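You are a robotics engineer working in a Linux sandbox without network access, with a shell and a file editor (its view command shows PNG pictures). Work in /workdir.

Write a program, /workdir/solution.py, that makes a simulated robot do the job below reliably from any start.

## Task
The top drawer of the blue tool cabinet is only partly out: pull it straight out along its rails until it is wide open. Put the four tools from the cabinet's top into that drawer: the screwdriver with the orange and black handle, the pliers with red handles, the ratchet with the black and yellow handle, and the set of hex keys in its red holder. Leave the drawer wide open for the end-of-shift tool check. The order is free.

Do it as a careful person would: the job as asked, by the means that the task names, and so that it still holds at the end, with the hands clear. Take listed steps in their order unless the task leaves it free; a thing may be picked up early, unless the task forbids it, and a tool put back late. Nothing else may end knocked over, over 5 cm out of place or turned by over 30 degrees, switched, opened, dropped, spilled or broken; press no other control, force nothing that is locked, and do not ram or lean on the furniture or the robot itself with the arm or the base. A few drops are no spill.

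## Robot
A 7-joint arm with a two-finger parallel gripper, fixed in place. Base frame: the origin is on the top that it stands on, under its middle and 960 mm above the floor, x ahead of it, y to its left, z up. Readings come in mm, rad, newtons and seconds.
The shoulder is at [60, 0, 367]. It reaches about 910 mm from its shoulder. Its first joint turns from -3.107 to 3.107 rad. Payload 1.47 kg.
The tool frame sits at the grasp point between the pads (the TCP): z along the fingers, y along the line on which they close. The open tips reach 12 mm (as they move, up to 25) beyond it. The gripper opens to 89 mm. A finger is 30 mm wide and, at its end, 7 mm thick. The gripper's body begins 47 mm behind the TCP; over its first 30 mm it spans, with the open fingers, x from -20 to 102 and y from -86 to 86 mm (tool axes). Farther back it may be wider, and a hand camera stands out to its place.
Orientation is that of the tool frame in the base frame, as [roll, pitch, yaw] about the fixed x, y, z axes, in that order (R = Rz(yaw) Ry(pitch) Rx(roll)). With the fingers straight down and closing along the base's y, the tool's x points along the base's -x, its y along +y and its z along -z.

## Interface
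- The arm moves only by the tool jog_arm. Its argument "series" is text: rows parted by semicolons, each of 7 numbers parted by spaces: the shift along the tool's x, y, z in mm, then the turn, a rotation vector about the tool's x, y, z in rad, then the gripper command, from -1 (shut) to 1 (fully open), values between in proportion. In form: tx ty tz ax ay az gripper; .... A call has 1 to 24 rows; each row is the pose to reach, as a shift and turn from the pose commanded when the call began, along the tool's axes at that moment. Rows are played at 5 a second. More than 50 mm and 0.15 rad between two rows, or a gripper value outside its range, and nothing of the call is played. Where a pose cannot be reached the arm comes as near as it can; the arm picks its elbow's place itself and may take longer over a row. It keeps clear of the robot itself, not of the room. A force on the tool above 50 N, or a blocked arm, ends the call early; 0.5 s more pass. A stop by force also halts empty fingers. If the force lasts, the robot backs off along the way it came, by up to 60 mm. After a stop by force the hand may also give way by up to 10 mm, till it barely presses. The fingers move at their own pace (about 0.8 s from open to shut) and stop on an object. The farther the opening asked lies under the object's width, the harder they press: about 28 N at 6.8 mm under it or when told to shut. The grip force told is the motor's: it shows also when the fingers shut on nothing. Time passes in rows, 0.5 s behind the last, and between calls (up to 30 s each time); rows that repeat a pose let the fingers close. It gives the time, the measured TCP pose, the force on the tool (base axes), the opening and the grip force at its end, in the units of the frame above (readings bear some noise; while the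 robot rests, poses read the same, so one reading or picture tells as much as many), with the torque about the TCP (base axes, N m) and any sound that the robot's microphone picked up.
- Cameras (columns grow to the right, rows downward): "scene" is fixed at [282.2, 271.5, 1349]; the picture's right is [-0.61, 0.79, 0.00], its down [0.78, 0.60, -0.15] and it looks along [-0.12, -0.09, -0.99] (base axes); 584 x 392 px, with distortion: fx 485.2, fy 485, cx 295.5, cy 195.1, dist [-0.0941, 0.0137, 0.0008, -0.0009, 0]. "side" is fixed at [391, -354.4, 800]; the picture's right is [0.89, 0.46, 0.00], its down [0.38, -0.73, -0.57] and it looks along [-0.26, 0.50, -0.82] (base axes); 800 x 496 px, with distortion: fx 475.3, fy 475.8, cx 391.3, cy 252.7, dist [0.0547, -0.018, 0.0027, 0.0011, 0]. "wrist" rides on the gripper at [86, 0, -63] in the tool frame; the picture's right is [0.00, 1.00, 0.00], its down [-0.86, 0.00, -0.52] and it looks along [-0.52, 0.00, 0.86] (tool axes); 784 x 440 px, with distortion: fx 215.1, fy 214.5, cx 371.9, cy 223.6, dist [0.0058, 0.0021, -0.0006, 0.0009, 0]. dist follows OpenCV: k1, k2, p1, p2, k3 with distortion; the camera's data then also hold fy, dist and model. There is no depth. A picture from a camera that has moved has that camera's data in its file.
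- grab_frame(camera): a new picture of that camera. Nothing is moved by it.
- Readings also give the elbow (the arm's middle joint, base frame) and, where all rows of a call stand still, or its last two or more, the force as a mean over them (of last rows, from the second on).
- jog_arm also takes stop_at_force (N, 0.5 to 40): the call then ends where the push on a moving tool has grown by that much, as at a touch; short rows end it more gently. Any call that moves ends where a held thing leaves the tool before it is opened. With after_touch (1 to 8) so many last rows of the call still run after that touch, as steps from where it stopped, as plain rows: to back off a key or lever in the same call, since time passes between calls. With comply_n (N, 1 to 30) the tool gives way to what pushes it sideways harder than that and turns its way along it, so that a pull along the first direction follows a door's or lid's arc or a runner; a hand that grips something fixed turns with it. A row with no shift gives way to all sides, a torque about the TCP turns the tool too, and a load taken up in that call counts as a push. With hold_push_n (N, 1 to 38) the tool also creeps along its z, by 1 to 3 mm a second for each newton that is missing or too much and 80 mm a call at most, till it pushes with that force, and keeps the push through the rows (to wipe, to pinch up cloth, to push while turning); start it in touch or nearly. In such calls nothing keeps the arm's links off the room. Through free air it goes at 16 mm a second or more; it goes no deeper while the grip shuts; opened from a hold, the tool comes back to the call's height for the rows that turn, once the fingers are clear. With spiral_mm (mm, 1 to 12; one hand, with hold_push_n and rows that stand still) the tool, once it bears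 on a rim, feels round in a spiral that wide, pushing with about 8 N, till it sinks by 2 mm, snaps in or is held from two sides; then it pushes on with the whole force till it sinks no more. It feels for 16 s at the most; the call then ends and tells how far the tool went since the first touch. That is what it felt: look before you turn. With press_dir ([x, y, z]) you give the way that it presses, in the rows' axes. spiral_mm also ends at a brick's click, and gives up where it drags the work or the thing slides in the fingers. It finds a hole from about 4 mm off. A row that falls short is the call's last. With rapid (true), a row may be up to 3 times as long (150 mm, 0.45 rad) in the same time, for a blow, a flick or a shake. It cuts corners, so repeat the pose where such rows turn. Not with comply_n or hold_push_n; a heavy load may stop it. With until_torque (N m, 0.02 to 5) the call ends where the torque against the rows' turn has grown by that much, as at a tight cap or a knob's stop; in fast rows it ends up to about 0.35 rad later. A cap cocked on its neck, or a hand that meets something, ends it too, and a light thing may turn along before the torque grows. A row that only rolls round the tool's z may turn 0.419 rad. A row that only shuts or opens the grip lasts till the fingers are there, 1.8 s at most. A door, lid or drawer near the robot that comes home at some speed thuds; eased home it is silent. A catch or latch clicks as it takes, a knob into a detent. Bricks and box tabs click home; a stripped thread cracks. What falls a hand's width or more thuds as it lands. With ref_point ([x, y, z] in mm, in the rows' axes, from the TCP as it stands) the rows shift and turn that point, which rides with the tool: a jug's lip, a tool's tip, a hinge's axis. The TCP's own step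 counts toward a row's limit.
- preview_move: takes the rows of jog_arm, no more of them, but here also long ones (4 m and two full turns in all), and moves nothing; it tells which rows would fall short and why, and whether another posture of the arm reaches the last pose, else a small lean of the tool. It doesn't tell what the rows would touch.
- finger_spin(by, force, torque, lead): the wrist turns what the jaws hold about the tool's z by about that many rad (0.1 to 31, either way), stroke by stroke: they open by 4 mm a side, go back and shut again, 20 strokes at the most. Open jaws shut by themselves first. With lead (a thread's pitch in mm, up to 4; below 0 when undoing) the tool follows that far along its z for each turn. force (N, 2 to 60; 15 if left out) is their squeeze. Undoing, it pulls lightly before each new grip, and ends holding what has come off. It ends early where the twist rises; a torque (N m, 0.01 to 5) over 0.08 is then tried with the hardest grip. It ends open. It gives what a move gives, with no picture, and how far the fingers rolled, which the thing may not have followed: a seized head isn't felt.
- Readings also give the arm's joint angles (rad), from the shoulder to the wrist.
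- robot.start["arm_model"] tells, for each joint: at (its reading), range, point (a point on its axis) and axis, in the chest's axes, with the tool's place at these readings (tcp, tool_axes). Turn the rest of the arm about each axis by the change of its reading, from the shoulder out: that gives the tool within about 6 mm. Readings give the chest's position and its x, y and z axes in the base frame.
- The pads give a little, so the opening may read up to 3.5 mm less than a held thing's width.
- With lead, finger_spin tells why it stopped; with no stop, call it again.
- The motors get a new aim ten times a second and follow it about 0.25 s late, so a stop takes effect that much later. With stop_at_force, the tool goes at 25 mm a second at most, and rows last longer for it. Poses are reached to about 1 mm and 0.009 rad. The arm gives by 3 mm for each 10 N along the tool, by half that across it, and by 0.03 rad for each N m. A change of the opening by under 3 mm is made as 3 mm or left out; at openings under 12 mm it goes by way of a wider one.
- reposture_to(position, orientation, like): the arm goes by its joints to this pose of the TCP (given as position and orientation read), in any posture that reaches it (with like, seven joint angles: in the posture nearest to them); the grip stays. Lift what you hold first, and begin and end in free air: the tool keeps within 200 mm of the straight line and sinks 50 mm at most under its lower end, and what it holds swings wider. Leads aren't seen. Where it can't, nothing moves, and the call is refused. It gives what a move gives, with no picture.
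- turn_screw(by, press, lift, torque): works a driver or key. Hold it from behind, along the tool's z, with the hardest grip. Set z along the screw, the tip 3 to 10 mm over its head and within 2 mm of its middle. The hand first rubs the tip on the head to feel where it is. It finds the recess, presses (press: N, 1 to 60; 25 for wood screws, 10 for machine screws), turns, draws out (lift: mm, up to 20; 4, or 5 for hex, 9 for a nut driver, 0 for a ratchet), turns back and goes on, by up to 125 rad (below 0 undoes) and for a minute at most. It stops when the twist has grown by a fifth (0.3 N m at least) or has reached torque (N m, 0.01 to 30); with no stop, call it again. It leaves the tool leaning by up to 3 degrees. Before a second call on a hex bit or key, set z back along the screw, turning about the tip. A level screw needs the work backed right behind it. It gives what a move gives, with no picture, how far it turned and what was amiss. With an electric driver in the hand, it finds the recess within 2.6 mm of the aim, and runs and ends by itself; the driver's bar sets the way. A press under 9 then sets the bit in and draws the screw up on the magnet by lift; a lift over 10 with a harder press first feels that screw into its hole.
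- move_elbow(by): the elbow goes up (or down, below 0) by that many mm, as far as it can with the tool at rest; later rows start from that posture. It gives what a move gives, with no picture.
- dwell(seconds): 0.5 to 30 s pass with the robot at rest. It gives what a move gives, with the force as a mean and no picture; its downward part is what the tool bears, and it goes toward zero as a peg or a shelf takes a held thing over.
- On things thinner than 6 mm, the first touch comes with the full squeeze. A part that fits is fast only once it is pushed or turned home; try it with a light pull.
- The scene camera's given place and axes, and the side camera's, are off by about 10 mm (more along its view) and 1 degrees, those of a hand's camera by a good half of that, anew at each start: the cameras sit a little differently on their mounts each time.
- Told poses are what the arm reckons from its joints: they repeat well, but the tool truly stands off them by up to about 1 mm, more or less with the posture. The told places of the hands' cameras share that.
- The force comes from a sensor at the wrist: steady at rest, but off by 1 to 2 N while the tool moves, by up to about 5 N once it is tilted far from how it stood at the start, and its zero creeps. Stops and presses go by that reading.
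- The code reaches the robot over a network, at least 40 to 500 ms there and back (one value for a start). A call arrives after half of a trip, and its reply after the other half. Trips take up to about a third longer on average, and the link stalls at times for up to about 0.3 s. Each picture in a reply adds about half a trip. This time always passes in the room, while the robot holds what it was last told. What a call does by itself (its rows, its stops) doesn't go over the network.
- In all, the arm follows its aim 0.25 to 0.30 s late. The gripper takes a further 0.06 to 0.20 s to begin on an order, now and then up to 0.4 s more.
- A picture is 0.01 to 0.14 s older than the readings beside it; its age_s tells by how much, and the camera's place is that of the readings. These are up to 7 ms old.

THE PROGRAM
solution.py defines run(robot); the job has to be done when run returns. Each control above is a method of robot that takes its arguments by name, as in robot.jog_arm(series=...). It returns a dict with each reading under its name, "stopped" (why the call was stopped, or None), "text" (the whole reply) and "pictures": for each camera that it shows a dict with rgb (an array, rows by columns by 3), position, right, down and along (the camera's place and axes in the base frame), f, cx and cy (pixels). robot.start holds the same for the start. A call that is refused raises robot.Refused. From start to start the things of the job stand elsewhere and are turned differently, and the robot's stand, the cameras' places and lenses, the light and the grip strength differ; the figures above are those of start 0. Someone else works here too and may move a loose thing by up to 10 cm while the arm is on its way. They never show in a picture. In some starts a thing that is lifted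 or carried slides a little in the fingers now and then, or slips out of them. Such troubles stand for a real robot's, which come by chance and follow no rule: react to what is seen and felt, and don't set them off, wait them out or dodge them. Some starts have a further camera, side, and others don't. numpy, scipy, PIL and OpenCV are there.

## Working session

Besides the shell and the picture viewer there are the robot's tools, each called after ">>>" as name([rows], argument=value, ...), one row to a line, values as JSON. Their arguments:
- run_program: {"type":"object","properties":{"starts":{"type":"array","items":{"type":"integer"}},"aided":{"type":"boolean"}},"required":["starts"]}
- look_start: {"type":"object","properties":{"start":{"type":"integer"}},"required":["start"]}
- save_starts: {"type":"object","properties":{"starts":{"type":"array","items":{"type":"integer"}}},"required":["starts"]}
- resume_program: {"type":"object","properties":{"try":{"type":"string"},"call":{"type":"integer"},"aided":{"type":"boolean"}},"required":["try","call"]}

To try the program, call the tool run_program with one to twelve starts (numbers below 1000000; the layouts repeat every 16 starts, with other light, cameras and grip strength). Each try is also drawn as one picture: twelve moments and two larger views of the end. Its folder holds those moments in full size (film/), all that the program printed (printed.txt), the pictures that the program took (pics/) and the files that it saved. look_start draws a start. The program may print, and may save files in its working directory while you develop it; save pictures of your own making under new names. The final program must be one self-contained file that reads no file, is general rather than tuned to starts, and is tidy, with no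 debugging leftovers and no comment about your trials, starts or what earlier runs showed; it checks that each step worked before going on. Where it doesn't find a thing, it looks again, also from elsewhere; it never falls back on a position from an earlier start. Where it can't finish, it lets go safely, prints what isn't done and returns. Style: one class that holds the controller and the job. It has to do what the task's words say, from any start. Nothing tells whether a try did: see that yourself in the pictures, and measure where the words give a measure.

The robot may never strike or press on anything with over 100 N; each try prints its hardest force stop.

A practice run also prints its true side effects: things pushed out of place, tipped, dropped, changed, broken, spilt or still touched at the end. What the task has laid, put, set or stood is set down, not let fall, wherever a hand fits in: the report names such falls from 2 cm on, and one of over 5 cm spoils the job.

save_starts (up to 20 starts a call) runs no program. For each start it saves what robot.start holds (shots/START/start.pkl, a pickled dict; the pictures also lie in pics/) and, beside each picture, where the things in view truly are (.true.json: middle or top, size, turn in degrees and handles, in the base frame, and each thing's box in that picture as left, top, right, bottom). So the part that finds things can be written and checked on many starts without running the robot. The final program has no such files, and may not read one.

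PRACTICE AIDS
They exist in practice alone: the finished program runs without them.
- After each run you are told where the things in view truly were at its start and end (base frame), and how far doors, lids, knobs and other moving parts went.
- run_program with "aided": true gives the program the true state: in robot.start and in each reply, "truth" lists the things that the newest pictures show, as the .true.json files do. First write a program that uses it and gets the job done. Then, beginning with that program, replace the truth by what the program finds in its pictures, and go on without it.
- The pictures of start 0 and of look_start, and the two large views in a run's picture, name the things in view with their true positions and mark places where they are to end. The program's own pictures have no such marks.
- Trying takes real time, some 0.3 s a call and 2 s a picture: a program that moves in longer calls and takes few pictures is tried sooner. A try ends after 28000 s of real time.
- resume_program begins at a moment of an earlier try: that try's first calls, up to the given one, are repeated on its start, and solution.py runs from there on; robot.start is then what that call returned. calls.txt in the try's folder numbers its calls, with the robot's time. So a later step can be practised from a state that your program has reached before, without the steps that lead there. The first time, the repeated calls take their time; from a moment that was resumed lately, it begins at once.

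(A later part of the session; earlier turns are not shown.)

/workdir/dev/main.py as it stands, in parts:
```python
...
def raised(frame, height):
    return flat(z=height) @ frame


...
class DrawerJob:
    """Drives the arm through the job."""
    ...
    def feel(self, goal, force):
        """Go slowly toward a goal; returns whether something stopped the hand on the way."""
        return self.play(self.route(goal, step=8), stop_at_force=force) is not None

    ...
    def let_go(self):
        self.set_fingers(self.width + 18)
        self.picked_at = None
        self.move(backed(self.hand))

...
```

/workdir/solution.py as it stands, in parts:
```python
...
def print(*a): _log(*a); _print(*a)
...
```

```bash
cd /workdir; cat dev/probe.py; cat runs/033_start15/log.txt | cut -c1-200
```

```text
# ---- practice wrapper (not part of the final program) ----
import pickle as _pickle, time as _time
_NAMES = {"screwdriver": "cross screwdriver", "hex keys": "hex key set", "pliers": "pliers", "ratchet": "ratchet"}
_LOG = open("log.txt", "w"); _print = print
def _log(*a): _print(*a, file=_LOG, flush=True)
def print(*a): _log(*a); _print(*a)
class _Spy:
    def __init__(s, robot):
        s.r = robot; s.start = robot.start; s.Refused = robot.Refused; s.n = 0; s.truth = {}; s.t = 0; s.log = []; s.see(robot.start)
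    def see(s, rep):
        for t in rep.get("truth", []): s.truth[t["name"]] = t
    def __getattr__(s, name):
        def call(**kw):
            try: rep = getattr(s.r, name)(**kw)
            except s.r.Refused as e:
                print("  REFUSED", name, e); raise
            s.n += 1; s.see(rep)
            if name == "preview_move":
                if "short" in rep["text"]: _log(f"  {s.n} preview:", rep["text"][18:110])
            elif name != "grab_frame":
                s.t = rep["time_s"]
                extra = [l for l in rep["text"].split("\n") if l.split(":")[0] not in ("time_s","position","orientation","contact_force","torque","gripper_width","finger_force","joint angles","elbow","chest position","chest axes","joints allow a turn about the tool's z of")]
                extra = " ".join(extra).replace("the force on the tool changed by as much as was asked; the commanded pose now lies on the row's line, as far along as the tool got", "TOUCH")
                _log(f"  {s.n} {name[:4]} t{s.t:.0f}", np.round(rep["position"]).astype(int), "q", np.round(rep["joint angles"], 1), "F", np.round(rep["contact_force"], 1), "w", rep["gripper_width"], extra)
            return rep
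        return call
_DATA = []
_refine = refine
_find_tool = find_tool
_area = None
def find_tool(picture, camera, shape, area, known):
    global _area
    _area = area
    s = _find_tool(picture, camera, shape, area, known); _area = None
    return s
def refine(picture, camera, shape, place, known=()):
    s = _refine(picture, camera, shape, place, known); t = _job.robot.truth.get(_NAMES[shape.name]); e = ""
    if t:
        T = flat(*t["centre"], np.radians(t["yaw"])) @ flat(0, 8 * (shape.name == "pliers")); D = inverse(T) @ s.place
        e = f"err {D[0,3]:.1f} {D[1,3]:.1f} {np.degrees(heading(D)):.1f} truez {t['centre'][2]} tilt {t.get('tilt')}"
    frame, half = _area or (place, (14, 10))
    _DATA.append(dict(n=_job.robot.n, picture=picture, camera=camera, name=shape.name, frame=frame, half=half, truth=dict(_job.robot.truth), cab=_job.cabinet, hand=_job.hand, width=_job.width))
    if s.score > 0.4 or not _area: _log(f"  {_job.robot.n} see {shape.name}/{SHAPES.index(shape)} {s.score:.2f}", s.place[:3, 3].round(), f"{np.degrees(heading(s.place)):.0f}", e)
    return s
class _Job(DrawerJob):
    def measure_drawer(s, picture):
        ok = super().measure_drawer(picture); d = s.robot.truth.get("top tool cabinet drawer")
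        _log("  drawer", ok, s.drawer_out, d and d["now"]); return ok
    def find_cabinet(s):
        super().find_cabinet()
        print("CAB", s.cabinet[:2, 3].round(1), round(np.degrees(heading(s.cabinet)), 2), "mount", s.mount[:3, 3].round(1), np.degrees(Rotation.from_matrix(s.mount[:3, :3]).as_rotvec()).round(2))
    def choose_grasp(s, name):
        g = super().choose_grasp(name)
        if g is not None:
            D = inverse(s.seen[name].place) @ g.hand
            _log("  grasp", name, D[:3, 3].round(1), Rotation.from_matrix(D[:3, :3] @ np.diag([1, -1, -1])).as_euler("xyz").round(2), "open", round(g.opening), "twist", round(twist(g.hand), 2), "" if g.balanced else "DRAG")
        return g
    def slide(s, name, grasp):
        print("slide", name, grasp.balanced); return super().slide(name, grasp)
    def push(s, name):
        print("push", name); return super().push(name)
    def stow(s, name):
        _log("STOW", name); return super().stow(name)
def run(robot):
    global _job
    np.set_printoptions(suppress=True, linewidth=200)
    _job = _Job(_Spy(robot)); _job.run()
    _pickle.dump(_DATA, open("data.pkl", "wb"))
    print("cpu", round(_time.process_time(), 1))
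  2 jog_ t6 [  96 -424  220] q [-0.1  0.1 -1.4  2.4  0.1  0.8  1.5] F [ 0.2 -0.4  0.1] w 88.8 
  3 repo t8 [  97 -423  220] q [-0.9  0.  -0.5  2.4  0.   0.8  1.6] F [ 0.   0.1 -0.1] w 88.8 
  5 jog_ t12 [  97 -424  220] q [-0.9  0.  -0.5  2.4  0.   0.8  0.1] F [ 0.   0.1 -0.1] w 88.8 
  6 repo t13 [  97 -424  220] q [-0.9  0.  -0.5  2.4  0.   0.8  0.1] F [0.  0.2 0. ] w 88.8 
  8 jog_ t17 [  98 -423  220] q [-0.9  0.  -0.5  2.4  0.   0.8 -1.4] F [0.1 0.  0.1] w 88.8 
  9 repo t18 [  97 -423  220] q [-0.9  0.  -0.5  2.4  0.   0.8 -1.4] F [0.1 0.  0. ] w 88.8 
  drawer True 127.0 130.0
CAB [ 310.6 -199.5] -89.86 mount [-4.8  2.2 -5.7] [0.64 0.29 0.17]
  12 jog_ t23 [ 450 -198    0] q [-0.4  0.7 -0.   2.3  0.2  0.2  1. ] F [ 0.2 -0.1  0. ] w 88.8 
  13 jog_ t25 [ 450 -199  -34] q [-0.4  0.8 -0.   2.2  0.2  0.1  1. ] F [-0.2  0.   0.3] w 88.8 
  14 jog_ t27 [ 449 -199  -35] q [-0.4  0.8 -0.   2.2  0.2  0.1  1. ] F [-0.6  1.1  0.7] w 54.0 mean force: [-1.56, -0.03, 0.97]
  15 jog_ t34 [ 604 -200  -35] q [-0.3  1.  -0.1  1.6  0.1  0.5  1.1] F [-3.  -0.8 -0.1] w 54.0 
  16 jog_ t39 [ 692 -199  -35] q [-0.2  1.3 -0.1  1.1  0.1  0.8  1.2] F [ 0.3 -2.1  0.3] w 54.0 stopped in row 13: TOUCH
  17 jog_ t40 [ 693 -198  -34] q [-0.2  1.3 -0.1  1.1  0.1  0.7  1.2] F [-0.1  0.3  0.4] w 77.9 mean force: [-0.21, -0.13, -0.52]
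  18 jog_ t42 [ 693 -198   67] q [-0.2  1.  -0.1  1.3  0.1  0.8  1.2] F [0.  0.1 0.3] w 77.9 
  19 jog_ t43 [ 692 -198  119] q [-0.2  0.9 -0.1  1.3  0.1  0.9  1.2] F [0. 0. 0.] w 77.9 
  20 jog_ t46 [ 502 -318  131] q [-0.5  0.5 -0.2  1.9  0.1  0.7  0.9] F [0.  0.2 0.2] w 88.8 
  drawer True 373.0 375.0
  22 jog_ t49 [  96 -416  221] q [-0.9 -0.  -0.6  2.4 -0.   0.8  0.1] F [0. 0. 0.] w 88.8 
  23 repo t51 [  96 -416  220] q [-0.9 -0.  -0.6  2.4 -0.   0.8  0.1] F [ 0.   0.  -0.2] w 88.8 
  24 see hex keys/0 0.83 [  -7. -452.    0.] 26 err 0.7 0.4 0.1 truez 14.0 tilt 0
  24 see screwdriver/2 0.86 [ 212. -328.    0.] 144 err 0.0 1.5 3.1 truez 15.0 tilt 0
  24 see ratchet/3 0.77 [   5. -295.    0.] -75 err 4.0 -0.2 0.1 truez 16.0 tilt 0
  24 see pliers/4 0.90 [ 191. -111.    0.] 33 err -0.2 1.3 2.1 truez 8.0 tilt 1
  24 see pliers/5 0.57 [ 187. -111.    0.] 29 err -3.2 3.4 -1.9 truez 8.0 tilt 1
  24 see pliers/6 0.46 [ 187. -104.    0.] 23 err 0.3 9.1 -7.9 truez 8.0 tilt 1
  24 see pliers/7 0.46 [ 186. -100.    0.] 18 err 1.4 13.7 -12.9 truez 8.0 tilt 1
STOW screwdriver
  grasp screwdriver [-42.   0.  26.] [-0.    0.    3.14] open 59 twist 0.46 
  26 jog_ t61 [ 246 -353  126] q [-0.7  0.2 -0.3  2.5  0.1  0.5 -0.6] F [0.  0.2 0.4] w 88.8 
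  27 see screwdriver/2 0.70 [ 215. -328.    0.] 141 err -1.9 -0.6 0.1 truez 15.0 tilt 0
  grasp screwdriver [-42.  -0.  26.] [0.   0.   3.14] open 59 twist 0.41 
  29 jog_ t64 [ 246 -353  126] q [-0.7  0.2 -0.3  2.5  0.1  0.5 -0.6] F [0.1 0.2 0.1] w 58.8 mean force: [0.1, 0.14, 0.06]
  30 jog_ t65 [ 248 -355   72] q [-0.8  0.4 -0.3  2.5  0.3  0.3 -0.6] F [-0.3 -0.2  0. ] w 58.8 
  31 jog_ t67 [ 248 -354   26] q [-0.9  0.5 -0.1  2.4  0.4  0.2 -0.7] F [-0.1  0.   0.1] w 58.8 
  32 see screwdriver/2 0.53 [ 220. -331.    0.] 140 err -7.9 -0.7 -0.9 truez 15.0 tilt 0
  33 jog_ t69 [ 248 -354   26] q [-0.9  0.5 -0.1  2.4  0.4  0.2 -0.7] F [-0.4 -0.3  0.6] w 32.8 mean force: [-0.13, -0.06, 0.37]
  35 jog_ t71 [ 248 -354   71] q [-0.8  0.4 -0.2  2.5  0.3  0.3 -0.6] F [ 0.   0.1 -0.9] w 32.8 
  36 jog_ t73 [ 261 -377   71] q [-0.6  0.5 -0.4  2.4  0.5  0.4  0.1] F [-0.1 -0.2 -1. ] w 32.8 
  37 jog_ t78 [ 589 -374  -36] q [-0.4  1.2 -0.3  1.2  0.5  0.7  0.7] F [-0.1  0.  -0.4] w 32.8 
  38 jog_ t80 [ 589 -376  -81] q [-0.4  1.4 -0.3  1.1  0.5  0.7  0.7] F [ 0.2 -0.5  0. ] w 32.8 stopped in row 7: TOUCH
  39 jog_ t82 [ 589 -376  -81] q [-0.4  1.4 -0.3  1.1  0.5  0.7  0.7] F [-0.2 -0.2  0. ] w 50.8 mean force: [-0.07, -0.2, 0.15]
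  40 jog_ t83 [ 590 -375  -36] q [-0.4  1.2 -0.3  1.2  0.5  0.8  0.7] F [-0.3  0.   0.4] w 50.8 
  41 jog_ t84 [ 589 -375   48] q [-0.4  1.  -0.4  1.3  0.4  0.8  0.7] F [ 0.   0.3 -0.7] w 88.8 
  42 see screwdriver/2 0.71 [ 587. -334. -108.] 91 err -2.8 -0.8 0.1 truez -93.0 tilt 0
  43 jog_ t87 [ 589 -376  121] q [-0.3  0.9 -0.4  1.4  0.4  0.9  0.7] F [0.2 0.2 0.1] w 88.8 
  44 jog_ t91 [  97 -417  219] q [-0.6 -0.  -0.9  2.4 -0.   0.8  0.1] F [ 0.3 -0.2 -0.2] w 88.8 
  45 repo t94 [  97 -417  219] q [-0.6 -0.  -0.9  2.4 -0.   0.8  0.1] F [0.  0.1 0.1] w 88.8 
  46 see hex keys/0 0.83 [  -6. -452.    0.] 25 err 1.7 0.4 -0.9 truez 14.0 tilt 0
  46 see ratchet/3 0.80 [   5. -295.    0.] -76 err 4.0 -0.2 -0.9 truez 16.0 tilt 0
  46 see pliers/4 0.90 [ 191. -111.    0.] 33 err -0.2 1.3 2.1 truez 8.0 tilt 1
  46 see pliers/5 0.57 [ 188. -110.    0.] 29 err -2.2 4.4 -1.9 truez 8.0 tilt 1
  46 see pliers/6 0.46 [ 187. -105.    0.] 23 err -0.7 9.2 -7.9 truez 8.0 tilt 1
  46 see pliers/7 0.46 [ 185. -100.    0.] 18 err 0.4 13.9 -12.9 truez 8.0 tilt 1
STOW pliers
  grasp pliers [ 4.4  0.  27.3] [-0.   0.3  0. ] open 76 twist 1.26 
  48 jog_ t104 [ 282 -154  126] q [-0.1 -0.1 -0.4  2.8 -0.5  0.6 -0.6] F [-0.1  0.   0.1] w 88.8 
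  49 repo t106 [ 282 -154  126] q [-0.8 -0.1  0.4  2.8 -0.4  0.6 -0.7] F [-0.3  0.3  0.3] w 88.8 
  50 see pliers/4 0.73 [ 190. -114.    0.] 32 err -3.1 -0.9 1.1 truez 8.0 tilt 1
  grasp pliers [ 4.4 -0.  27.3] [-0.   0.3  0. ] open 76 twist 1.26 
  52 jog_ t108 [ 282 -154  126] q [-0.8 -0.1  0.4  2.8 -0.4  0.6 -0.7] F [-0.2  0.2  0.3] w 76.9 mean force: [-0.21, 0.31, 0.31]
  53 jog_ t110 [ 204 -105   70] q [-0.9 -0.   0.4  3.1 -0.9  0.3 -0.3] F [-0.4  0.3  0.1] w 76.9 
  54 jog_ t112 [ 193 -112   28] q [-1.   0.3  0.3  2.9 -1.5  0.4  0.2] F [-0.2  0.4  0. ] w 76.9 
  55 see pliers/4 0.40 [ 190. -114.    0.] 31 err -3.1 -0.9 0.1 truez 8.0 tilt 1
  56 jog_ t115 [ 193 -112   28] q [-1.   0.3  0.3  2.9 -1.5  0.4  0.2] F [0.1 0.5 0.3] w 49.6 mean force: [-0.21, 0.49, 1.18]
slide pliers True
  58 jog_ t117 [ 194 -112   31] q [-1.   0.3  0.3  2.9 -1.5  0.4  0.2] F [ 0.1  0.1 -2.2] w 49.6 
  59 jog_ t122 [ 193 -212   31] q [-1.2  0.3  0.1  2.8 -1.4  0.3 -0.2] F [-0.4  0.6 -1.9] w 49.6 
  60 jog_ t123 [ 193 -213   29] q [-1.2  0.3  0.1  2.8 -1.5  0.3 -0.1] F [-0.2  0.4 -1.9] w 49.6 
  61 jog_ t124 [ 194 -212   29] q [-1.2  0.3  0.1  2.8 -1.5  0.4 -0.1] F [-0.1  0.3  0. ] w 67.2 mean force: [-0.12, 0.16, -0.43]
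  62 jog_ t125 [ 204 -205   71] q [-1.2  0.1  0.2  2.9 -1.1  0.4 -0.4] F [-0.3  0.3  0.3] w 67.2 
  63 jog_ t126 [ 216 -221  120] q [-1.1 -0.1  0.3  2.9 -0.6  0.5 -0.8] F [0.  0.  0.4] w 67.2 
  64 jog_ t132 [  97 -415  221] q [-1.4 -0.  -0.1  2.4 -0.   0.8  0.1] F [-0.1  0.   0.1] w 88.8 
  65 see hex keys/0 0.84 [  -7. -452.    0.] 26 err 0.7 0.4 0.1 truez 14.0 tilt 0
  65 see ratchet/3 0.78 [   5. -295.    0.] -75 err 4.0 -0.2 0.1 truez 16.0 tilt 0
  65 see pliers/4 0.83 [ 190. -213.    0.] 32 err -1.1 0.4 1.1 truez 8.0 tilt 1
  65 see pliers/5 0.49 [ 186. -219.    0.] 36 err -6.6 -2.5 5.1 truez 8.0 tilt 1
  65 see pliers/6 0.41 [ 186. -208.    0.] 21 err -1.3 7.1 -9.9 truez 8.0 tilt 1
  65 see pliers/7 0.41 [ 185. -203.    0.] 16 err -0.2 11.9 -14.9 truez 8.0 tilt 1
STOW ratchet
  grasp ratchet [37.   0.  26.3] [-0.  0. -0.] open 40 twist 0.4 
  67 jog_ t140 [  14 -330  126] q [-1.5  0.  -0.2  2.7  0.   0.4 -0.4] F [0.1 0.5 0.1] w 88.8 
  68 see ratchet/3 0.79 [   4. -293.    0.] -75 err 2.0 -0.2 0.1 truez 16.0 tilt 0
  grasp ratchet [37.   0.  26.3] [-0.  0. -0.] open 40 twist 0.4 
  70 jog_ t142 [  14 -331  126] q [-1.5  0.  -0.2  2.7  0.   0.4 -0.4] F [0.4 0.1 0.1] w 39.9 mean force: [0.24, 0.18, 0.05]
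  71 jog_ t144 [  14 -328   71] q [-1.5  0.2 -0.2  2.7  0.2  0.2 -0.5] F [0.1 0.3 0.2] w 39.9 
  72 jog_ t146 [  15 -329   26] q [-1.6  0.4 -0.   2.7  0.3  0.  -0.6] F [ 0.1 -0.1  0.1] w 39.9 
  73 see ratchet/3 0.34 [   5. -295.    0.] -75 err 4.0 -0.2 0.1 truez 16.0 tilt 0
  74 jog_ t148 [  14 -329   26] q [-1.6  0.4 -0.   2.7  0.3  0.  -0.6] F [-1.8  0.3  2.4] w 15.1 mean force: [-0.86, 0.12, 1.26]
  76 jog_ t150 [  14 -329   71] q [-1.5  0.2 -0.2  2.7  0.2  0.2 -0.5] F [-0.2  0.4 -2.4] w 15.1 
  77 jog_ t154 [ 261 -372   71] q [-0.9  0.4 -0.2  2.4  0.2  0.3  0.3] F [ 0.1  0.4 -2.3] w 15.1 
  78 jog_ t158 [ 518 -371  -37] q [-0.6  1.  -0.1  1.6  0.2  0.5  0.8] F [ 0.1  0.4 -2.3] w 15.1 
  79 jog_ t160 [ 519 -371  -81] q [-0.6  1.2 -0.1  1.5  0.2  0.5  0.8] F [-0.3  0.6 -2. ] w 15.1 stopped in row 7: TOUCH
  80 jog_ t162 [ 519 -371  -81] q [-0.6  1.2 -0.1  1.5  0.2  0.5  0.7] F [ 0.   0.2 -0.2] w 33.6 mean force: [0.08, 0.2, -0.56]
  81 jog_ t163 [ 519 -370  -37] q [-0.6  1.  -0.1  1.6  0.2  0.5  0.7] F [ 0.4  0.3 -0.1] w 33.6 
  82 jog_ t165 [ 519 -371   49] q [-0.5  0.8 -0.2  1.7  0.2  0.6  0.8] F [0.1 0.1 0.1] w 88.8 
  83 see screwdriver/2 0.79 [ 585. -334. -108.] 93 err -2.8 0.6 2.1 truez -93.0 tilt 0
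  83 see ratchet/3 0.70 [ 520. -334. -108.] -90 err 2.9 0.9 0.1 truez -92.0 tilt 0
  84 jog_ t168 [ 519 -370  120] q [-0.5  0.7 -0.2  1.7  0.2  0.8  0.8] F [0.  0.3 0. ] w 88.8 
  85 jog_ t171 [  96 -413  219] q [-0.9 -0.  -0.6  2.4 -0.   0.8  0.1] F [-0.1  0.1 -0.1] w 88.8 
  86 repo t173 [  96 -414  219] q [-0.9 -0.  -0.6  2.4 -0.   0.8  0.1] F [ 0.   0.1 -0.1] w 88.8 
  87 see hex keys/0 0.84 [  -7. -451.    0.] 26 err 0.7 1.4 0.1 truez 14.0 tilt 0
  87 see pliers/4 0.83 [ 190. -214.    0.] 32 err -0.8 -0.2 1.1 truez 8.0 tilt 1
  87 see pliers/5 0.49 [ 187. -213.    0.] 27 err -3.2 2.6 -3.9 truez 8.0 tilt 1
  87 see pliers/6 0.41 [ 186. -208.    0.] 21 err -1.3 7.1 -9.9 truez 8.0 tilt 1
  87 see pliers/7 0.41 [ 185. -203.    0.] 16 err -0.2 11.9 -14.9 truez 8.0 tilt 1
STOW hex keys
  grasp hex keys [ 0.   0.  25.6] [0.   0.   3.14] open 63 twist -0.97 
  89 jog_ t180 [  -7 -451  125] q [-1.1  0.4 -0.6  2.3  0.5  0.6  0.6] F [-0.1  0.  -0.1] w 88.8 
  90 see hex keys/0 0.85 [  -6. -452.    0.] 26 err 1.7 0.4 0.1 truez 14.0 tilt 0
  grasp hex keys [ 0.   0.  25.6] [0.   0.   3.14] open 63 twist -0.97 
  92 jog_ t183 [  -7 -451  125] q [-1.1  0.4 -0.6  2.3  0.4  0.6  0.6] F [ 0.   0.  -0.2] w 62.8 mean force: [0.0, 0.03, -0.19]
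  93 jog_ t184 [  -6 -453   71] q [-1.1  0.6 -0.5  2.3  0.6  0.5  0.5] F [-0.2  0.2  0.1] w 62.8 
  94 jog_ t186 [  -5 -452   25] q [-1.2  0.7 -0.4  2.2  0.7  0.4  0.5] F [0.1 0.1 0.2] w 62.8 
  95 see hex keys/0 0.00 [ -26. -471.    0.] 25 err -31.4 -81.7 -6.9 truez 14.0 tilt 0
Looking again: the hex keys no longer lay where last seen.
  96 jog_ t188 [  -6 -451   70] q [-1.1  0.6 -0.5  2.3  0.6  0.5  0.5] F [-0.1  0.3 -0.3] w 62.8 
  97 jog_ t190 [  -5 -451  121] q [-1.   0.4 -0.7  2.3  0.5  0.6  0.6] F [-0.4  0.3 -0.3] w 62.8 
  98 jog_ t192 [  96 -415  220] q [-0.9 -0.  -0.6  2.4 -0.   0.8  0.1] F [-0.1 -0.1 -0.2] w 88.8 
  99 repo t194 [  96 -415  220] q [-0.9 -0.  -0.6  2.4 -0.   0.8  0.1] F [-0.1  0.1 -0.1] w 88.8 
  100 see hex keys/0 0.82 [ -43. -383.    0.] 32 err 1.2 1.4 0.1 truez 14.0 tilt 0
  100 see pliers/4 0.82 [ 190. -214.    0.] 32 err -1.2 -0.7 1.1 truez 8.0 tilt 1
< truncated lines 194-222 >
...0 tilt 0
  123 see hex keys/1 0.47 [ -27. -405.    0.] 30 err 2.8 -25.4 -1.9 truez 14.0 tilt 0
STOW hex keys
  grasp hex keys [ 0.   0.  25.6] [-0.    0.    3.14] open 63 twist -0.75 
  125 jog_ t243 [ -43 -383  125] q [-1.   0.3 -0.8  2.5  0.4  0.5  0.4] F [0.2 0.2 0. ] w 88.8 
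  126 see hex keys/0 0.86 [ -41. -384.    0.] 32 err 2.2 0.4 0.1 truez 14.0 tilt 0
  grasp hex keys [ 0.   0.  25.6] [-0.    0.    3.14] open 63 twist -0.75 
  128 jog_ t245 [ -43 -383  125] q [-1.   0.3 -0.8  2.5  0.4  0.5  0.4] F [0.  0.2 0. ] w 62.8 mean force: [0.04, 0.22, -0.04]
  129 jog_ t246 [ -40 -384   70] q [-1.1  0.4 -0.6  2.5  0.7  0.4  0.2] F [ 0.   0.  -0.1] w 62.8 
  130 jog_ t249 [ -42 -383   26] q [-1.3  0.6 -0.4  2.4  0.9  0.3  0.1] F [ 0.2  0.  -0.2] w 62.8 
  131 see hex keys/0 0.81 [ -41. -384.    0.] 32 err 2.2 0.4 0.1 truez 14.0 tilt 0
  132 jog_ t251 [ -42 -383   26] q [-1.3  0.6 -0.4  2.4  0.9  0.3  0.1] F [-0.3 -0.3  0.2] w 35.9 mean force: [0.07, 0.1, 0.08]
  134 jog_ t253 [ -42 -382   72] q [-1.1  0.4 -0.6  2.5  0.7  0.4  0.3] F [ 0.2 -0.2 -2.1] w 35.9 
  135 jog_ t256 [ 252 -336   69] q [-0.6  0.4 -0.4  2.5  0.4  0.3  0.2] F [-0.2  0.3  0.2] w 0.0 stopped in row 13: the held thing left the tool; the commanded pose is now the measured one
Looking again: a move ended early (stopped in row 13: the held thing left the tool; the commanded pose is now the measured one).
  136 dwel t258 [ 252 -336   69] q [-0.6  0.4 -0.4  2.5  0.4  0.3  0.2] F [-0.1 -0.1 -0.1] w 0.0 mean force: [-0.1, 0.07, -0.04]
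  137 jog_ t259 [ 252 -336   69] q [-0.6  0.4 -0.4  2.5  0.4  0.3  0.2] F [-0.3  0.  -0.1] w 18.1 mean force: [-0.09, 0.08, -0.05]
  138 jog_ t260 [ 252 -336  114] q [-0.5  0.2 -0.5  2.5  0.2  0.4  0.4] F [0.  0.2 0.1] w 18.1 
  139 jog_ t263 [ 172 -400  200] q [-0.7  0.  -0.6  2.4  0.   0.7 -0.7] F [0.  0.2 0.1] w 88.8 
  140 repo t264 [ 172 -400  201] q [-1.1  0.  -0.2  2.4 -0.   0.7 -0.7] F [ 0.1  0.2 -0.2] w 88.8 
  141 see hex keys/0 0.85 [ 205. -342.    0.] 66 err 1.8 1.1 0.1 truez 14.0 tilt 0
STOW hex keys
  grasp hex keys [ 0.  -0.  25.6] [0.   0.   3.14] open 63 twist -0.82 
  143 jog_ t269 [ 205 -342  125] q [-0.9  0.1 -0.2  2.6  0.1  0.4  0.8] F [0.  0.2 0.2] w 88.8 
  144 see hex keys/0 0.86 [ 207. -342.    0.] 66 err 2.8 -0.9 0.1 truez 14.0 tilt 0
  grasp hex keys [-0.   0.  25.6] [0.   0.   3.14] open 63 twist -0.82 
  146 jog_ t272 [ 205 -342  126] q [-0.9  0.1 -0.2  2.6  0.1  0.4  0.8] F [-0.2  0.2  0. ] w 62.8 mean force: [-0.12, 0.28, 0.12]
  147 jog_ t273 [ 207 -342   70] q [-1.   0.3 -0.2  2.6  0.2  0.2  0.7] F [0.  0.1 0.1] w 62.8 
  148 jog_ t275 [ 208 -342   26] q [-1.   0.5 -0.1  2.5  0.3  0.1  0.6] F [0.1 0.2 0.3] w 62.8 
  149 see hex keys/0 0.84 [ 206. -341.    0.] 66 err 2.8 0.1 0.1 truez 14.0 tilt 0
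  150 jog_ t278 [ 207 -341   26] q [-1.   0.5 -0.1  2.6  0.3  0.1  0.6] F [0.1 0.  0.3] w 35.9 mean force: [-0.03, 0.11, 0.24]
  152 jog_ t280 [ 207 -341   71] q [-0.9  0.3 -0.2  2.6  0.2  0.2  0.7] F [-0.2  0.1 -1.9] w 35.9 
  153 jog_ t281 [ 262 -335   71] q [-0.9  0.3 -0.1  2.5  0.1  0.3  0.5] F [0.1 0.1 0. ] w 22.1 stopped in row 4: the held thing left the tool; the commanded pose is now the measured one
Looking again: a move ended early (stopped in row 4: the held thing left the tool; the commanded pose is now the measured one).
  154 dwel t283 [ 262 -335   70] q [-0.9  0.3 -0.1  2.5  0.1  0.3  0.5] F [-0.3  0.  -0.3] w 0.0 mean force: [-0.17, 0.01, -0.25]
  155 jog_ t284 [ 262 -335   70] q [-0.9  0.3 -0.1  2.5  0.1  0.3  0.5] F [-0.3  0.1 -0.2] w 18.1 mean force: [-0.18, 0.02, -0.26]
  156 jog_ t286 [ 261 -335  115] q [-0.9  0.2 -0.1  2.5  0.   0.4  0.5] F [-0.3  0.2  0. ] w 18.1 
  157 jog_ t288 [ 171 -400  201] q [-1.1  0.  -0.2  2.4  0.   0.7 -0.7] F [ 0.2  0.  -0.1] w 88.4 
  158 see hex keys/0 0.86 [ 260. -336.    0.] 82 err 1.7 -0.3 0.1 truez 14.0 tilt 0
STOW hex keys
  grasp hex keys [ 0.   0.  25.6] [0.   0.   3.14] open 63 twist -0.67 
  160 jog_ t293 [ 260 -336  124] q [-0.9  0.2 -0.1  2.5  0.   0.4  0.6] F [ 0.2  0.2 -0.1] w 88.4 
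  161 see hex keys/0 0.86 [ 260. -336.    0.] 82 err 1.7 -0.3 0.1 truez 14.0 tilt 0
  grasp hex keys [ 0.   0.  25.6] [0.   0.   3.14] open 63 twist -0.67 
  163 jog_ t295 [ 259 -336  125] q [-0.9  0.2 -0.1  2.5  0.1  0.5  0.6] F [-0.1 -0.1  0. ] w 63.6 mean force: [-0.02, 0.0, -0.07]
  164 jog_ t296 [ 260 -337   71] q [-1.   0.3 -0.1  2.5  0.1  0.3  0.6] F [0.2 0.  0.3] w 63.6 
  165 jog_ t299 [ 260 -336   25] q [-1.   0.5 -0.   2.5  0.1  0.2  0.6] F [ 0.2  0.3 -0.1] w 63.6 
  166 jog_ t300 [ 260 -336   26] q [-1.   0.5 -0.   2.5  0.1  0.2  0.6] F [0.1 0.2 0.9] w 35.9 mean force: [0.03, 0.23, 0.37]
  168 jog_ t302 [ 259 -335   70] q [-1.   0.3 -0.1  2.5  0.1  0.3  0.6] F [-0.1  0.4 -1.9] w 35.9 
  169 jog_ t303 [ 261 -335   71] q [-1.   0.3 -0.   2.5  0.1  0.3  0.5] F [-0.2  0.  -1.7] w 35.9 
  170 jog_ t308 [ 506 -136  -38] q [-0.2  0.8 -0.   2.1  0.2  0.2  1.2] F [ 0.  -0.2 -1.7] w 35.9 
  171 jog_ t309 [ 519 -114  -36] q [-0.2  0.8 -0.   2.1  0.2  0.2  1.2] F [ 0.3 -0.3 -1.9] w 35.9 
  172 jog_ t311 [ 517 -114  -67] q [-0.2  0.9 -0.   2.1  0.1  0.2  1.2] F [ 0.1  0.2 -1.7] w 35.9 stopped in row 5: TOUCH
  174 jog_ t313 [ 518 -114  -22] q [-0.2  0.8 -0.   2.1  0.1  0.2  1.2] F [-0.1  0.1 -2.1] w 35.9 
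  175 jog_ t316 [ 450 -335  -36] q [-0.7  0.9 -0.   1.9  0.1  0.3  0.8] F [-0.1  0.  -1.8] w 35.9 
  176 jog_ t318 [ 451 -335  -68] q [-0.7  1.  -0.   1.9  0.1  0.3  0.8] F [ 0.1  0.3 -2. ] w 35.9 stopped in row 6: TOUCH
  178 jog_ t320 [ 449 -334  -23] q [-0.7  0.8 -0.   2.   0.1  0.3  0.8] F [ 0.   0.1 -2.1] w 35.9 
  179 jog_ t323 [ 448 -114  -37] q [-0.2  0.7 -0.   2.4  0.2  0.   1.1] F [0.  0.1 0.1] w 0.0 stopped in row 9: the held thing left the tool; the commanded pose is now the measured one
Looking again: a move ended early (stopped in row 9: the held thing left the tool; the commanded pose is now the measured one).
  180 dwel t324 [ 448 -115  -37] q [-0.2  0.7 -0.   2.4  0.2  0.   1.1] F [0.1 0.  0. ] w 0.0 mean force: [-0.06, 0.14, 0.05]
  181 jog_ t326 [ 448 -115  -37] q [-0.2  0.7 -0.   2.4  0.2  0.   1.1] F [-0.1  0.1  0. ] w 18.1 mean force: [-0.05, 0.13, 0.03]
  182 jog_ t327 [ 448 -114    9] q [-0.2  0.6 -0.1  2.4  0.2  0.1  1.1] F [ 0.   0.1 -0.2] w 18.1 
  183 jog_ t329 [ 448 -114  120] q [-0.1  0.2 -0.2  2.5  0.1  0.4  1.2] F [-0.2 -0.3 -0.2] w 18.1 
  184 jog_ t332 [ -19 -391  201] q [-0.8 -0.  -1.   2.5 -0.1  0.7  1. ] F [-0.3  0.  -0.4] w 88.8 
  185 repo t334 [ -18 -391  201] q [-1.3 -0.  -0.4  2.5 -0.   0.7  1. ] F [-0.1  0.   0.1] w 88.8 
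  187 jog_ t339 [ 211 -330  140] q [-1.   0.  -0.2  2.6  0.   0.5  0.2] F [ 0.1  0.1 -0.3] w 88.8 
  189 jog_ t344 [ 501 -319  129] q [-0.6  0.5 -0.   1.9  0.   0.7  0.9] F [-0.1  0.2  0. ] w 88.8 
  190 see hex keys/0 0.82 [ 448. -130. -108.] 90 err 1.9 0.6 0.1 truez -94.0 tilt 0
  190 see screwdriver/2 0.78 [ 585. -333. -108.] 93 err -1.8 1.0 2.1 truez -93.0 tilt 0
  190 see ratchet/3 0.76 [ 519. -332. -108.] -91 err 0.9 -0.1 -0.9 truez -92.0 tilt 0
  190 see pliers/4 0.88 [ 588. -116. -108.] 90 err -0.8 -0.4 0.1 truez -100.0 tilt 1
  190 see pliers/5 0.52 [ 592. -118. -108.] 94 err -2.7 -3.6 4.1 truez -100.0 tilt 1
  190 see pliers/6 0.47 [ 597. -115. -108.] 99 err 0.1 -8.9 9.1 truez -100.0 tilt 1
  190 see pliers/7 0.46 [ 575. -113. -108.] 75 err 2.3 12.7 -14.9 truez -100.0 tilt 1
STOW hex keys
  grasp hex keys [ 0.   0.  25.6] [0.   0.   3.14] open 63 twist -1.25 
  192 jog_ t353 [ 448 -131   61] q [-0.3  0.4  0.   2.5 -0.   0.3  1.2] F [-0.1 -0.1 -0.1] w 88.8 
  193 see hex keys/0 0.85 [ 450. -131. -108.] 90 err 0.9 -1.4 0.1 truez -94.0 tilt 0
  grasp hex keys [ 0.  -0.  25.6] [0.   0.   3.14] open 63 twist -1.24 
  195 jog_ t355 [ 447 -131   60] q [-0.3  0.4  0.   2.5 -0.   0.3  1.2] F [0.  0.1 0.1] w 62.8 mean force: [0.15, -0.03, 0.03]
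  196 jog_ t356 [ 452 -132  -38] q [-0.3  0.7  0.   2.3 -0.1  0.1  1.3] F [-0.1  0.   0.4] w 62.8 
  197 jog_ t359 [ 450 -131  -82] q [-0.3  0.9  0.   2.3 -0.  -0.   1.3] F [-0.2 -0.1  0.2] w 62.8 
  198 jog_ t361 [ 450 -131  -82] q [-0.3  0.9  0.   2.3 -0.  -0.   1.3] F [ 0.  -0.8  0. ] w 35.9 mean force: [-0.3, 0.03, 0.21]
slide hex keys True
  200 jog_ t363 [ 450 -130  -79] q [-0.3  0.9  0.   2.3 -0.  -0.   1.3] F [-0.3 -0.1 -1.9] w 35.9 
  201 jog_ t366 [ 449 -200  -79] q [-0.5  0.9  0.   2.2 -0.1  0.1  1.2] F [-0.1  0.  -1.8] w 35.9 
  202 jog_ t367 [ 450 -201  -81] q [-0.5  0.9  0.   2.2 -0.1  0.1  1.2] F [-0.1 -0.1 -2.1] w 35.9 
  203 jog_ t368 [ 450 -201  -81] q [-0.5  0.9  0.   2.2 -0.1  0.1  1.2] F [-0.3 -0.2 -0.2] w 54.4 mean force: [-0.18, -0.1, -0.69]
  204 jog_ t370 [ 449 -200  -37] q [-0.5  0.8  0.   2.2 -0.1  0.1  1.1] F [-0.4  0.2 -0.5] w 54.4 
  205 jog_ t371 [ 448 -201  120] q [-0.6  0.3  0.1  2.4 -0.1  0.5  1.1] F [0.  0.1 0.2] w 54.4 
  206 jog_ t374 [  96 -415  220] q [-1.1 -0.  -0.4  2.4 -0.   0.8  0.1] F [-0.7 -0.2  0.1] w 88.8 
  207 repo t375 [  96 -415  220] q [-1.1 -0.  -0.4  2.4 -0.   0.8  0.1] F [-0.2  0.1 -0.2] w 88.8 
  209 jog_ t379 [ 171 -400  201] q [-1.   0.  -0.3  2.4  0.   0.7 -0.8] F [-0.2 -0.3  0. ] w 88.8 
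  210 repo t381 [ 171 -400  201] q [-1.   0.  -0.3  2.4  0.   0.7 -0.8] F [ 0.  -0.1  0. ] w 88.8 
  212 jog_ t385 [ 501 -319  130] q [-0.4  0.5 -0.2  1.9  0.1  0.7  0.8] F [-0.3 -0.2 -0.3] w 88.8 
  213 see hex keys/0 0.83 [ 450. -200. -108.] 90 err 1.9 -0.6 0.1 truez -94.0 tilt 0
  213 see hex keys/1 0.41 [ 607. -153. -108.] -94 err 49.3 -158.5 176.1 truez -94.0 tilt 0
  213 see screwdriver/2 0.79 [ 586. -333. -108.] 93 err -1.8 -0.0 2.1 truez -93.0 tilt 0
  213 see ratchet/3 0.78 [ 520. -332. -108.] -91 err 0.9 0.9 -0.9 truez -92.0 tilt 0
  213 see pliers/4 0.90 [ 588. -116. -108.] 90 err -0.8 -0.4 0.1 truez -100.0 tilt 1
  213 see pliers/5 0.53 [ 592. -118. -108.] 94 err -2.7 -3.6 4.1 truez -100.0 tilt 1
  213 see pliers/6 0.48 [ 597. -115. -108.] 99 err 0.1 -8.9 9.1 truez -100.0 tilt 1
  213 see pliers/7 0.47 [ 576. -114. -108.] 75 err 1.1 12.0 -14.9 truez -100.0 tilt 1
STOW hex keys
  grasp hex keys [ 0.  -0.  25.6] [0.   0.   3.14] open 63 twist -1.09 
  215 jog_ t394 [ 449 -200   60] q [-0.3  0.5 -0.1  2.3  0.2  0.3  0.9] F [-0.2  0.   0. ] w 88.8 
  216 see hex keys/0 0.85 [ 451. -200. -108.] 90 err 1.9 -1.6 0.1 truez -94.0 tilt 0
  grasp hex keys [ 0.   0.  25.6] [0.   0.   3.14] open 63 twist -1.09 
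  218 jog_ t397 [ 449 -200   60] q [-0.3  0.5 -0.2  2.3  0.2  0.3  1. ] F [-0.1 -0.2 -0.1] w 62.8 mean force: [-0.22, -0.21, 0.0]
  219 jog_ t398 [ 451 -200  -38] q [-0.4  0.8 -0.   2.2  0.2  0.1  0.9] F [ 0.  -0.6 -0.2] w 62.8 
  220 jog_ t400 [ 451 -200  -82] q [-0.4  0.9 -0.   2.2  0.2  0.1  0.9] F [-0.2  0.  -0.2] w 62.8 
  221 jog_ t402 [ 450 -200  -82] q [-0.4  0.9 -0.   2.2  0.2  0.1  0.9] F [ 0.   0.2 -0.3] w 35.9 mean force: [-0.31, 0.02, 0.02]
slide hex keys True
  223 jog_ t404 [ 450 -200  -80] q [-0.4  0.9 -0.   2.2  0.2  0.1  0.9] F [ 0.   0.  -1.8] w 35.9 
  224 jog_ t406 [ 466 -164  -78] q [-0.3  0.9 -0.   2.2  0.3  0.1  1. ] F [-0.3 -0.4 -1.9] w 35.9 
  225 jog_ t407 [ 466 -164  -81] q [-0.3  0.9 -0.   2.2  0.3  0.1  1. ] F [-0.4 -0.1 -2. ] w 35.9 
  226 jog_ t409 [ 466 -164  -81] q [-0.3  0.9 -0.   2.2  0.3  0.1  1. ] F [ 0.   0.  -0.3] w 54.4 mean force: [-0.1, -0.1, -0.66]
  227 jog_ t410 [ 466 -163  -36] q [-0.3  0.8 -0.   2.2  0.3  0.1  1. ] F [-0.1 -0.1 -0.1] w 54.4 
  228 jog_ t411 [ 466 -163  120] q [-0.1  0.3 -0.2  2.4  0.1  0.5  1.1] F [ 0.1 -0.2  0. ] w 54.4 
  229 jog_ t414 [ 170 -399  202] q [-0.7  0.  -0.6  2.4  0.   0.7 -0.7] F [-0.2  0.   0.3] w 88.8 
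  230 repo t416 [ 170 -399  202] q [-0.7  0.  -0.6  2.4  0.   0.7 -0.7] F [0.  0.2 0. ] w 88.8 
  232 jog_ t422 [ -19 -391  200] q [-1.  -0.  -0.8  2.5 -0.   0.7  1. ] F [-0.2 -0.4 -0.1] w 88.8 
  233 repo t423 [ -19 -391  200] q [-1.3 -0.  -0.5  2.5 -0.   0.7  1. ] F [-0.2  0.  -0.1] w 88.8 
  235 jog_ t430 [ 500 -321  132] q [-0.7  0.5  0.1  1.9 -0.1  0.7  1. ] F [0.  0.  0.1] w 88.8 
  236 see hex keys/0 0.81 [ 466. -163. -108.] 90 err 1.9 -0.5 0.1 truez -94.0 tilt 0
  236 see hex keys/1 0.40 [ 607. -154. -108.] -94 err 11.3 -141.5 176.1 truez -94.0 tilt 0
  236 see screwdriver/2 0.79 [ 586. -333. -108.] 93 err -1.8 -0.0 2.1 truez -93.0 tilt 0
  236 see ratchet/3 0.78 [ 520. -333. -108.] -91 err 1.9 0.9 -0.9 truez -92.0 tilt 0
  236 see pliers/4 0.89 [ 589. -115. -108.] 89 err 0.2 -1.4 -0.9 truez -100.0 tilt 1
  236 see pliers/5 0.53 [ 592. -118. -108.] 94 err -2.7 -3.6 4.1 truez -100.0 tilt 1
  236 see pliers/6 0.48 [ 598. -114. -108.] 99 err 1.3 -9.7 9.1 truez -100.0 tilt 1
  236 see pliers/7 0.47 [ 576. -113. -108.] 75 err 2.1 11.7 -14.9 truez -100.0 tilt 1
STOW hex keys
  grasp hex keys [ 0.   0.  25.6] [0.   0.   3.14] open 63 twist -1.19 
  238 jog_ t439 [ 467 -162   60] q [-0.4  0.5  0.1  2.3 -0.1  0.3  1.3] F [-0.1  0.  -0.2] w 88.8 
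  239 see hex keys/0 0.85 [ 466. -164. -108.] 90 err 0.9 -0.5 0.1 truez -94.0 tilt 0
  grasp hex keys [ 0.   0.  25.6] [0.   0.   3.14] open 63 twist -1.18 
  241 jog_ t442 [ 468 -162   60] q [-0.4  0.5  0.1  2.3 -0.1  0.3  1.2] F [ 0.1  0.  -0.3] w 62.8 mean force: [0.04, 0.05, 0.01]
  242 jog_ t444 [ 467 -164  -37] q [-0.4  0.8  0.   2.2 -0.1  0.1  1.3] F [ 0.3  0.2 -0.1] w 62.8 
  243 jog_ t446 [ 466 -164  -82] q [-0.4  0.9  0.   2.2 -0.1  0.1  1.3] F [ 0.   0.1 -0.2] w 62.8 
  244 jog_ t448 [ 467 -164  -82] q [-0.4  0.9  0.   2.2 -0.1  0.1  1.3] F [-0.2  0.2  0.2] w 35.9 mean force: [-0.12, 0.14, 0.31]
slide hex keys True
  246 jog_ t449 [ 466 -164  -81] q [-0.4  0.9  0.   2.2 -0.1  0.1  1.3] F [-0.1 -0.1 -2.1] w 35.9 
  247 jog_ t452 [ 467 -204  -78] q [-0.5  0.9  0.   2.1 -0.1  0.1  1.2] F [-0.1  0.2 -1.9] w 35.9 
  248 jog_ t453 [ 466 -204  -81] q [-0.5  0.9  0.   2.1 -0.1  0.1  1.2] F [-0.1 -0.1 -2.2] w 35.9 
  249 jog_ t454 [ 467 -204  -81] q [-0.5  0.9  0.   2.1 -0.1  0.1  1.2] F [-0.1  0.  -0.1] w 54.4 mean force: [-0.06, 0.01, -0.61]
  250 jog_ t455 [ 466 -204  -37] q [-0.5  0.8  0.   2.2 -0.1  0.2  1.2] F [-0.3  0.4 -0.4] w 54.4 
  251 jog_ t456 [ 466 -204  120] q [-0.6  0.3  0.1  2.3 -0.1  0.5  1.2] F [-0.4 -0.5 -0.4] w 54.4 
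  252 jog_ t458 [ 501 -320  130] q [-0.7  0.5  0.1  1.9 -0.1  0.7  1. ] F [-0.2  0.   0. ] w 88.8 
  253 see hex keys/0 0.83 [ 467. -202. -108.] 90 err 2.9 0.4 0.1 truez -94.0 tilt 0
  253 see screwdriver/2 0.78 [ 586. -333. -108.] 93 err -1.8 -0.0 2.1 truez -93.0 tilt 0
  253 see ratchet/3 0.79 [ 520. -332. -108.] -91 err 0.9 0.9 -0.9 truez -92.0 tilt 0
  253 see pliers/4 0.89 [ 588. -115. -108.] 90 err 0.2 -0.4 0.1 truez -100.0 tilt 1
  253 see pliers/5 0.53 [ 592. -118. -108.] 94 err -2.7 -3.6 4.1 truez -100.0 tilt 1
  253 see pliers/6 0.48 [ 597. -115. -108.] 99 err 0.1 -8.9 9.1 truez -100.0 tilt 1
  253 see pliers/7 0.46 [ 576. -111. -108.] 75 err 4.3 12.2 -14.9 truez -100.0 tilt 1
  254 jog_ t465 [ 501 -318  130] q [-0.7  0.5  0.1  1.9 -0.1  0.7  1. ] F [-0.2  0.  -0.4] w 88.8 
  drawer True 373.5 375.0
Not done: the hex keys lay in the drawer without having been set down properly.
cpu 94.7
```

```bash
cd /workdir; ls runs | tail -20; sed -n 168,182p runs/033_start15/calls.txt | cut -c1-160
cat > /tmp/t_touch.py <<'EOF'

def run(robot):
    np.set_printoptions(suppress=True, linewidth=200)
    job = DrawerJob(robot); job.opening = 0
    def show(tag):
        for cam in ("wrist", "scene"):
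            rep = robot.grab_frame(camera=cam)
            for t in rep.get("truth", []):
                if "hex" in t["name"]: print(tag, cam, {k: t[k] for k in ("centre", "yaw", "tilt") if k in t}, job.hand[:3, 3].round(1), job.width)
    show("touch")
    goal = raised(job.hand, -23)
    for force in (12, 20):
        print(force, job.feel(goal, force), robot.dwell(seconds=0.5)["contact_force"])
        show(f"after {force}")
    job.let_go()
    show("let go")
EOF
python3 - <<'EOF'
src=open('/workdir/dev/main.py').read()
open('/workdir/solution.py','w').write(src+open('/tmp/t_touch.py').read())
EOF
```

```text
029_start3
030_start16
030_start19
031_start16
032_start1
032_start11
032_start2
032_start4
032_start5
032_start6
032_start7
032_start9
033_start10
033_start12
033_start13
033_start14
033_start15
033_start16
033_start19
033_start8
168 301.9 s jog_arm
169 303.0 s jog_arm
170 307.8 s jog_arm
171 309.0 s jog_arm
172 311.3 s jog_arm
173 311.5 s preview_move
174 313.0 s jog_arm
175 315.9 s jog_arm
176 318.3 s jog_arm
177 318.5 s preview_move
178 320.1 s jog_arm
179 322.9 s jog_arm
180 324.5 s dwell
181 325.9 s jog_arm
182 327.2 s jog_arm
```

>>> resume_program(try="033_start15", call=172, aided=true)

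```text
start 15: the program ran to its end; ended at 321 s after 14 calls; force stops 0; side effects: none; picture: runs/034_start15/film.png
truly, at the start (base frame, mm): top tool cabinet drawer middle [309.0, -200.0, -88.0], slid to 130.0 (shut 0.0, open 375.0); cross screwdriver middle [213.0, -327.0, 15.0], turned 141.0 degrees; pliers middle [196.0, -119.0, 8.0], turned 31.0 degrees; ratchet middle [4.0, -291.0, 16.0], turned -75.0 degrees; hex key set middle [-7.0, -453.0, 14.0], turned 26.0 degrees
truly, at the end (base frame, mm): top tool cabinet drawer middle [554.0, -200.0, -88.0], slid to 375.0 (shut 0.0, open 375.0); cross screwdriver middle [586.0, -331.0, -93.0], turned 91.0 degrees; top tool cabinet drawer inside top [464.0, -200.0, -108.0], turned 90.0 degrees; pliers middle [596.0, -115.0, -100.0], turned 90.0 degrees; ratchet middle [519.0, -331.0, -92.0], turned -90.0 degrees; hex key set middle [517.0, -117.0, -94.0], turned 90.0 degrees; second tool cabinet drawer middle [179.0, -200.0, -181.0], slid to 0.0 (shut 0.0, open 375.0)
truly, parts that move: top tool cabinet drawer slides from 0 (shut) to 375 (open) mm: 130 at the start, 130 to 375 on the way, 375 at the end; second tool cabinet drawer slides from 0 (shut) to 375 (open) mm: 0 at the start, 0 to 0 on the way, 0 at the end
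touch wrist {'centre': [517.0, -116.0, -91.0], 'yaw': 90.0, 'tilt': 3} [ 517.4 -113.3  -66.7] 35.9
touch scene {'centre': [517.0, -116.0, -91.0], 'yaw': 90.0, 'tilt': 3} [ 517.4 -113.3  -66.7] 35.9
12 True [0.0, 0.1, -1.5]
after 12 wrist {'centre': [518.0, -116.0, -94.0], 'yaw': 89.0, 'tilt': 1} [ 519.6 -113.9  -70.2] 35.9
after 12 scene {'centre': [518.0, -116.0, -94.0], 'yaw': 89.0, 'tilt': 1} [ 519.6 -113.9  -70.2] 35.9
20 True [0.3, -0.2, -0.7]
after 20 wrist {'centre': [518.0, -116.0, -94.0], 'yaw': 89.0, 'tilt': 0} [ 518.8 -114.1  -70.1] 35.9
after 20 scene {'centre': [518.0, -116.0, -94.0], 'yaw': 89.0, 'tilt': 0} [ 518.8 -114.1  -70.1] 35.9
let go wrist {'centre': [517.0, -117.0, -94.0], 'yaw': 90.0, 'tilt': 0} [ 517.9 -114.   -25.3] 54.4
let go scene {'centre': [517.0, -117.0, -94.0], 'yaw': 90.0, 'tilt': 0} [ 517.9 -114.   -25.3] 54.4
```

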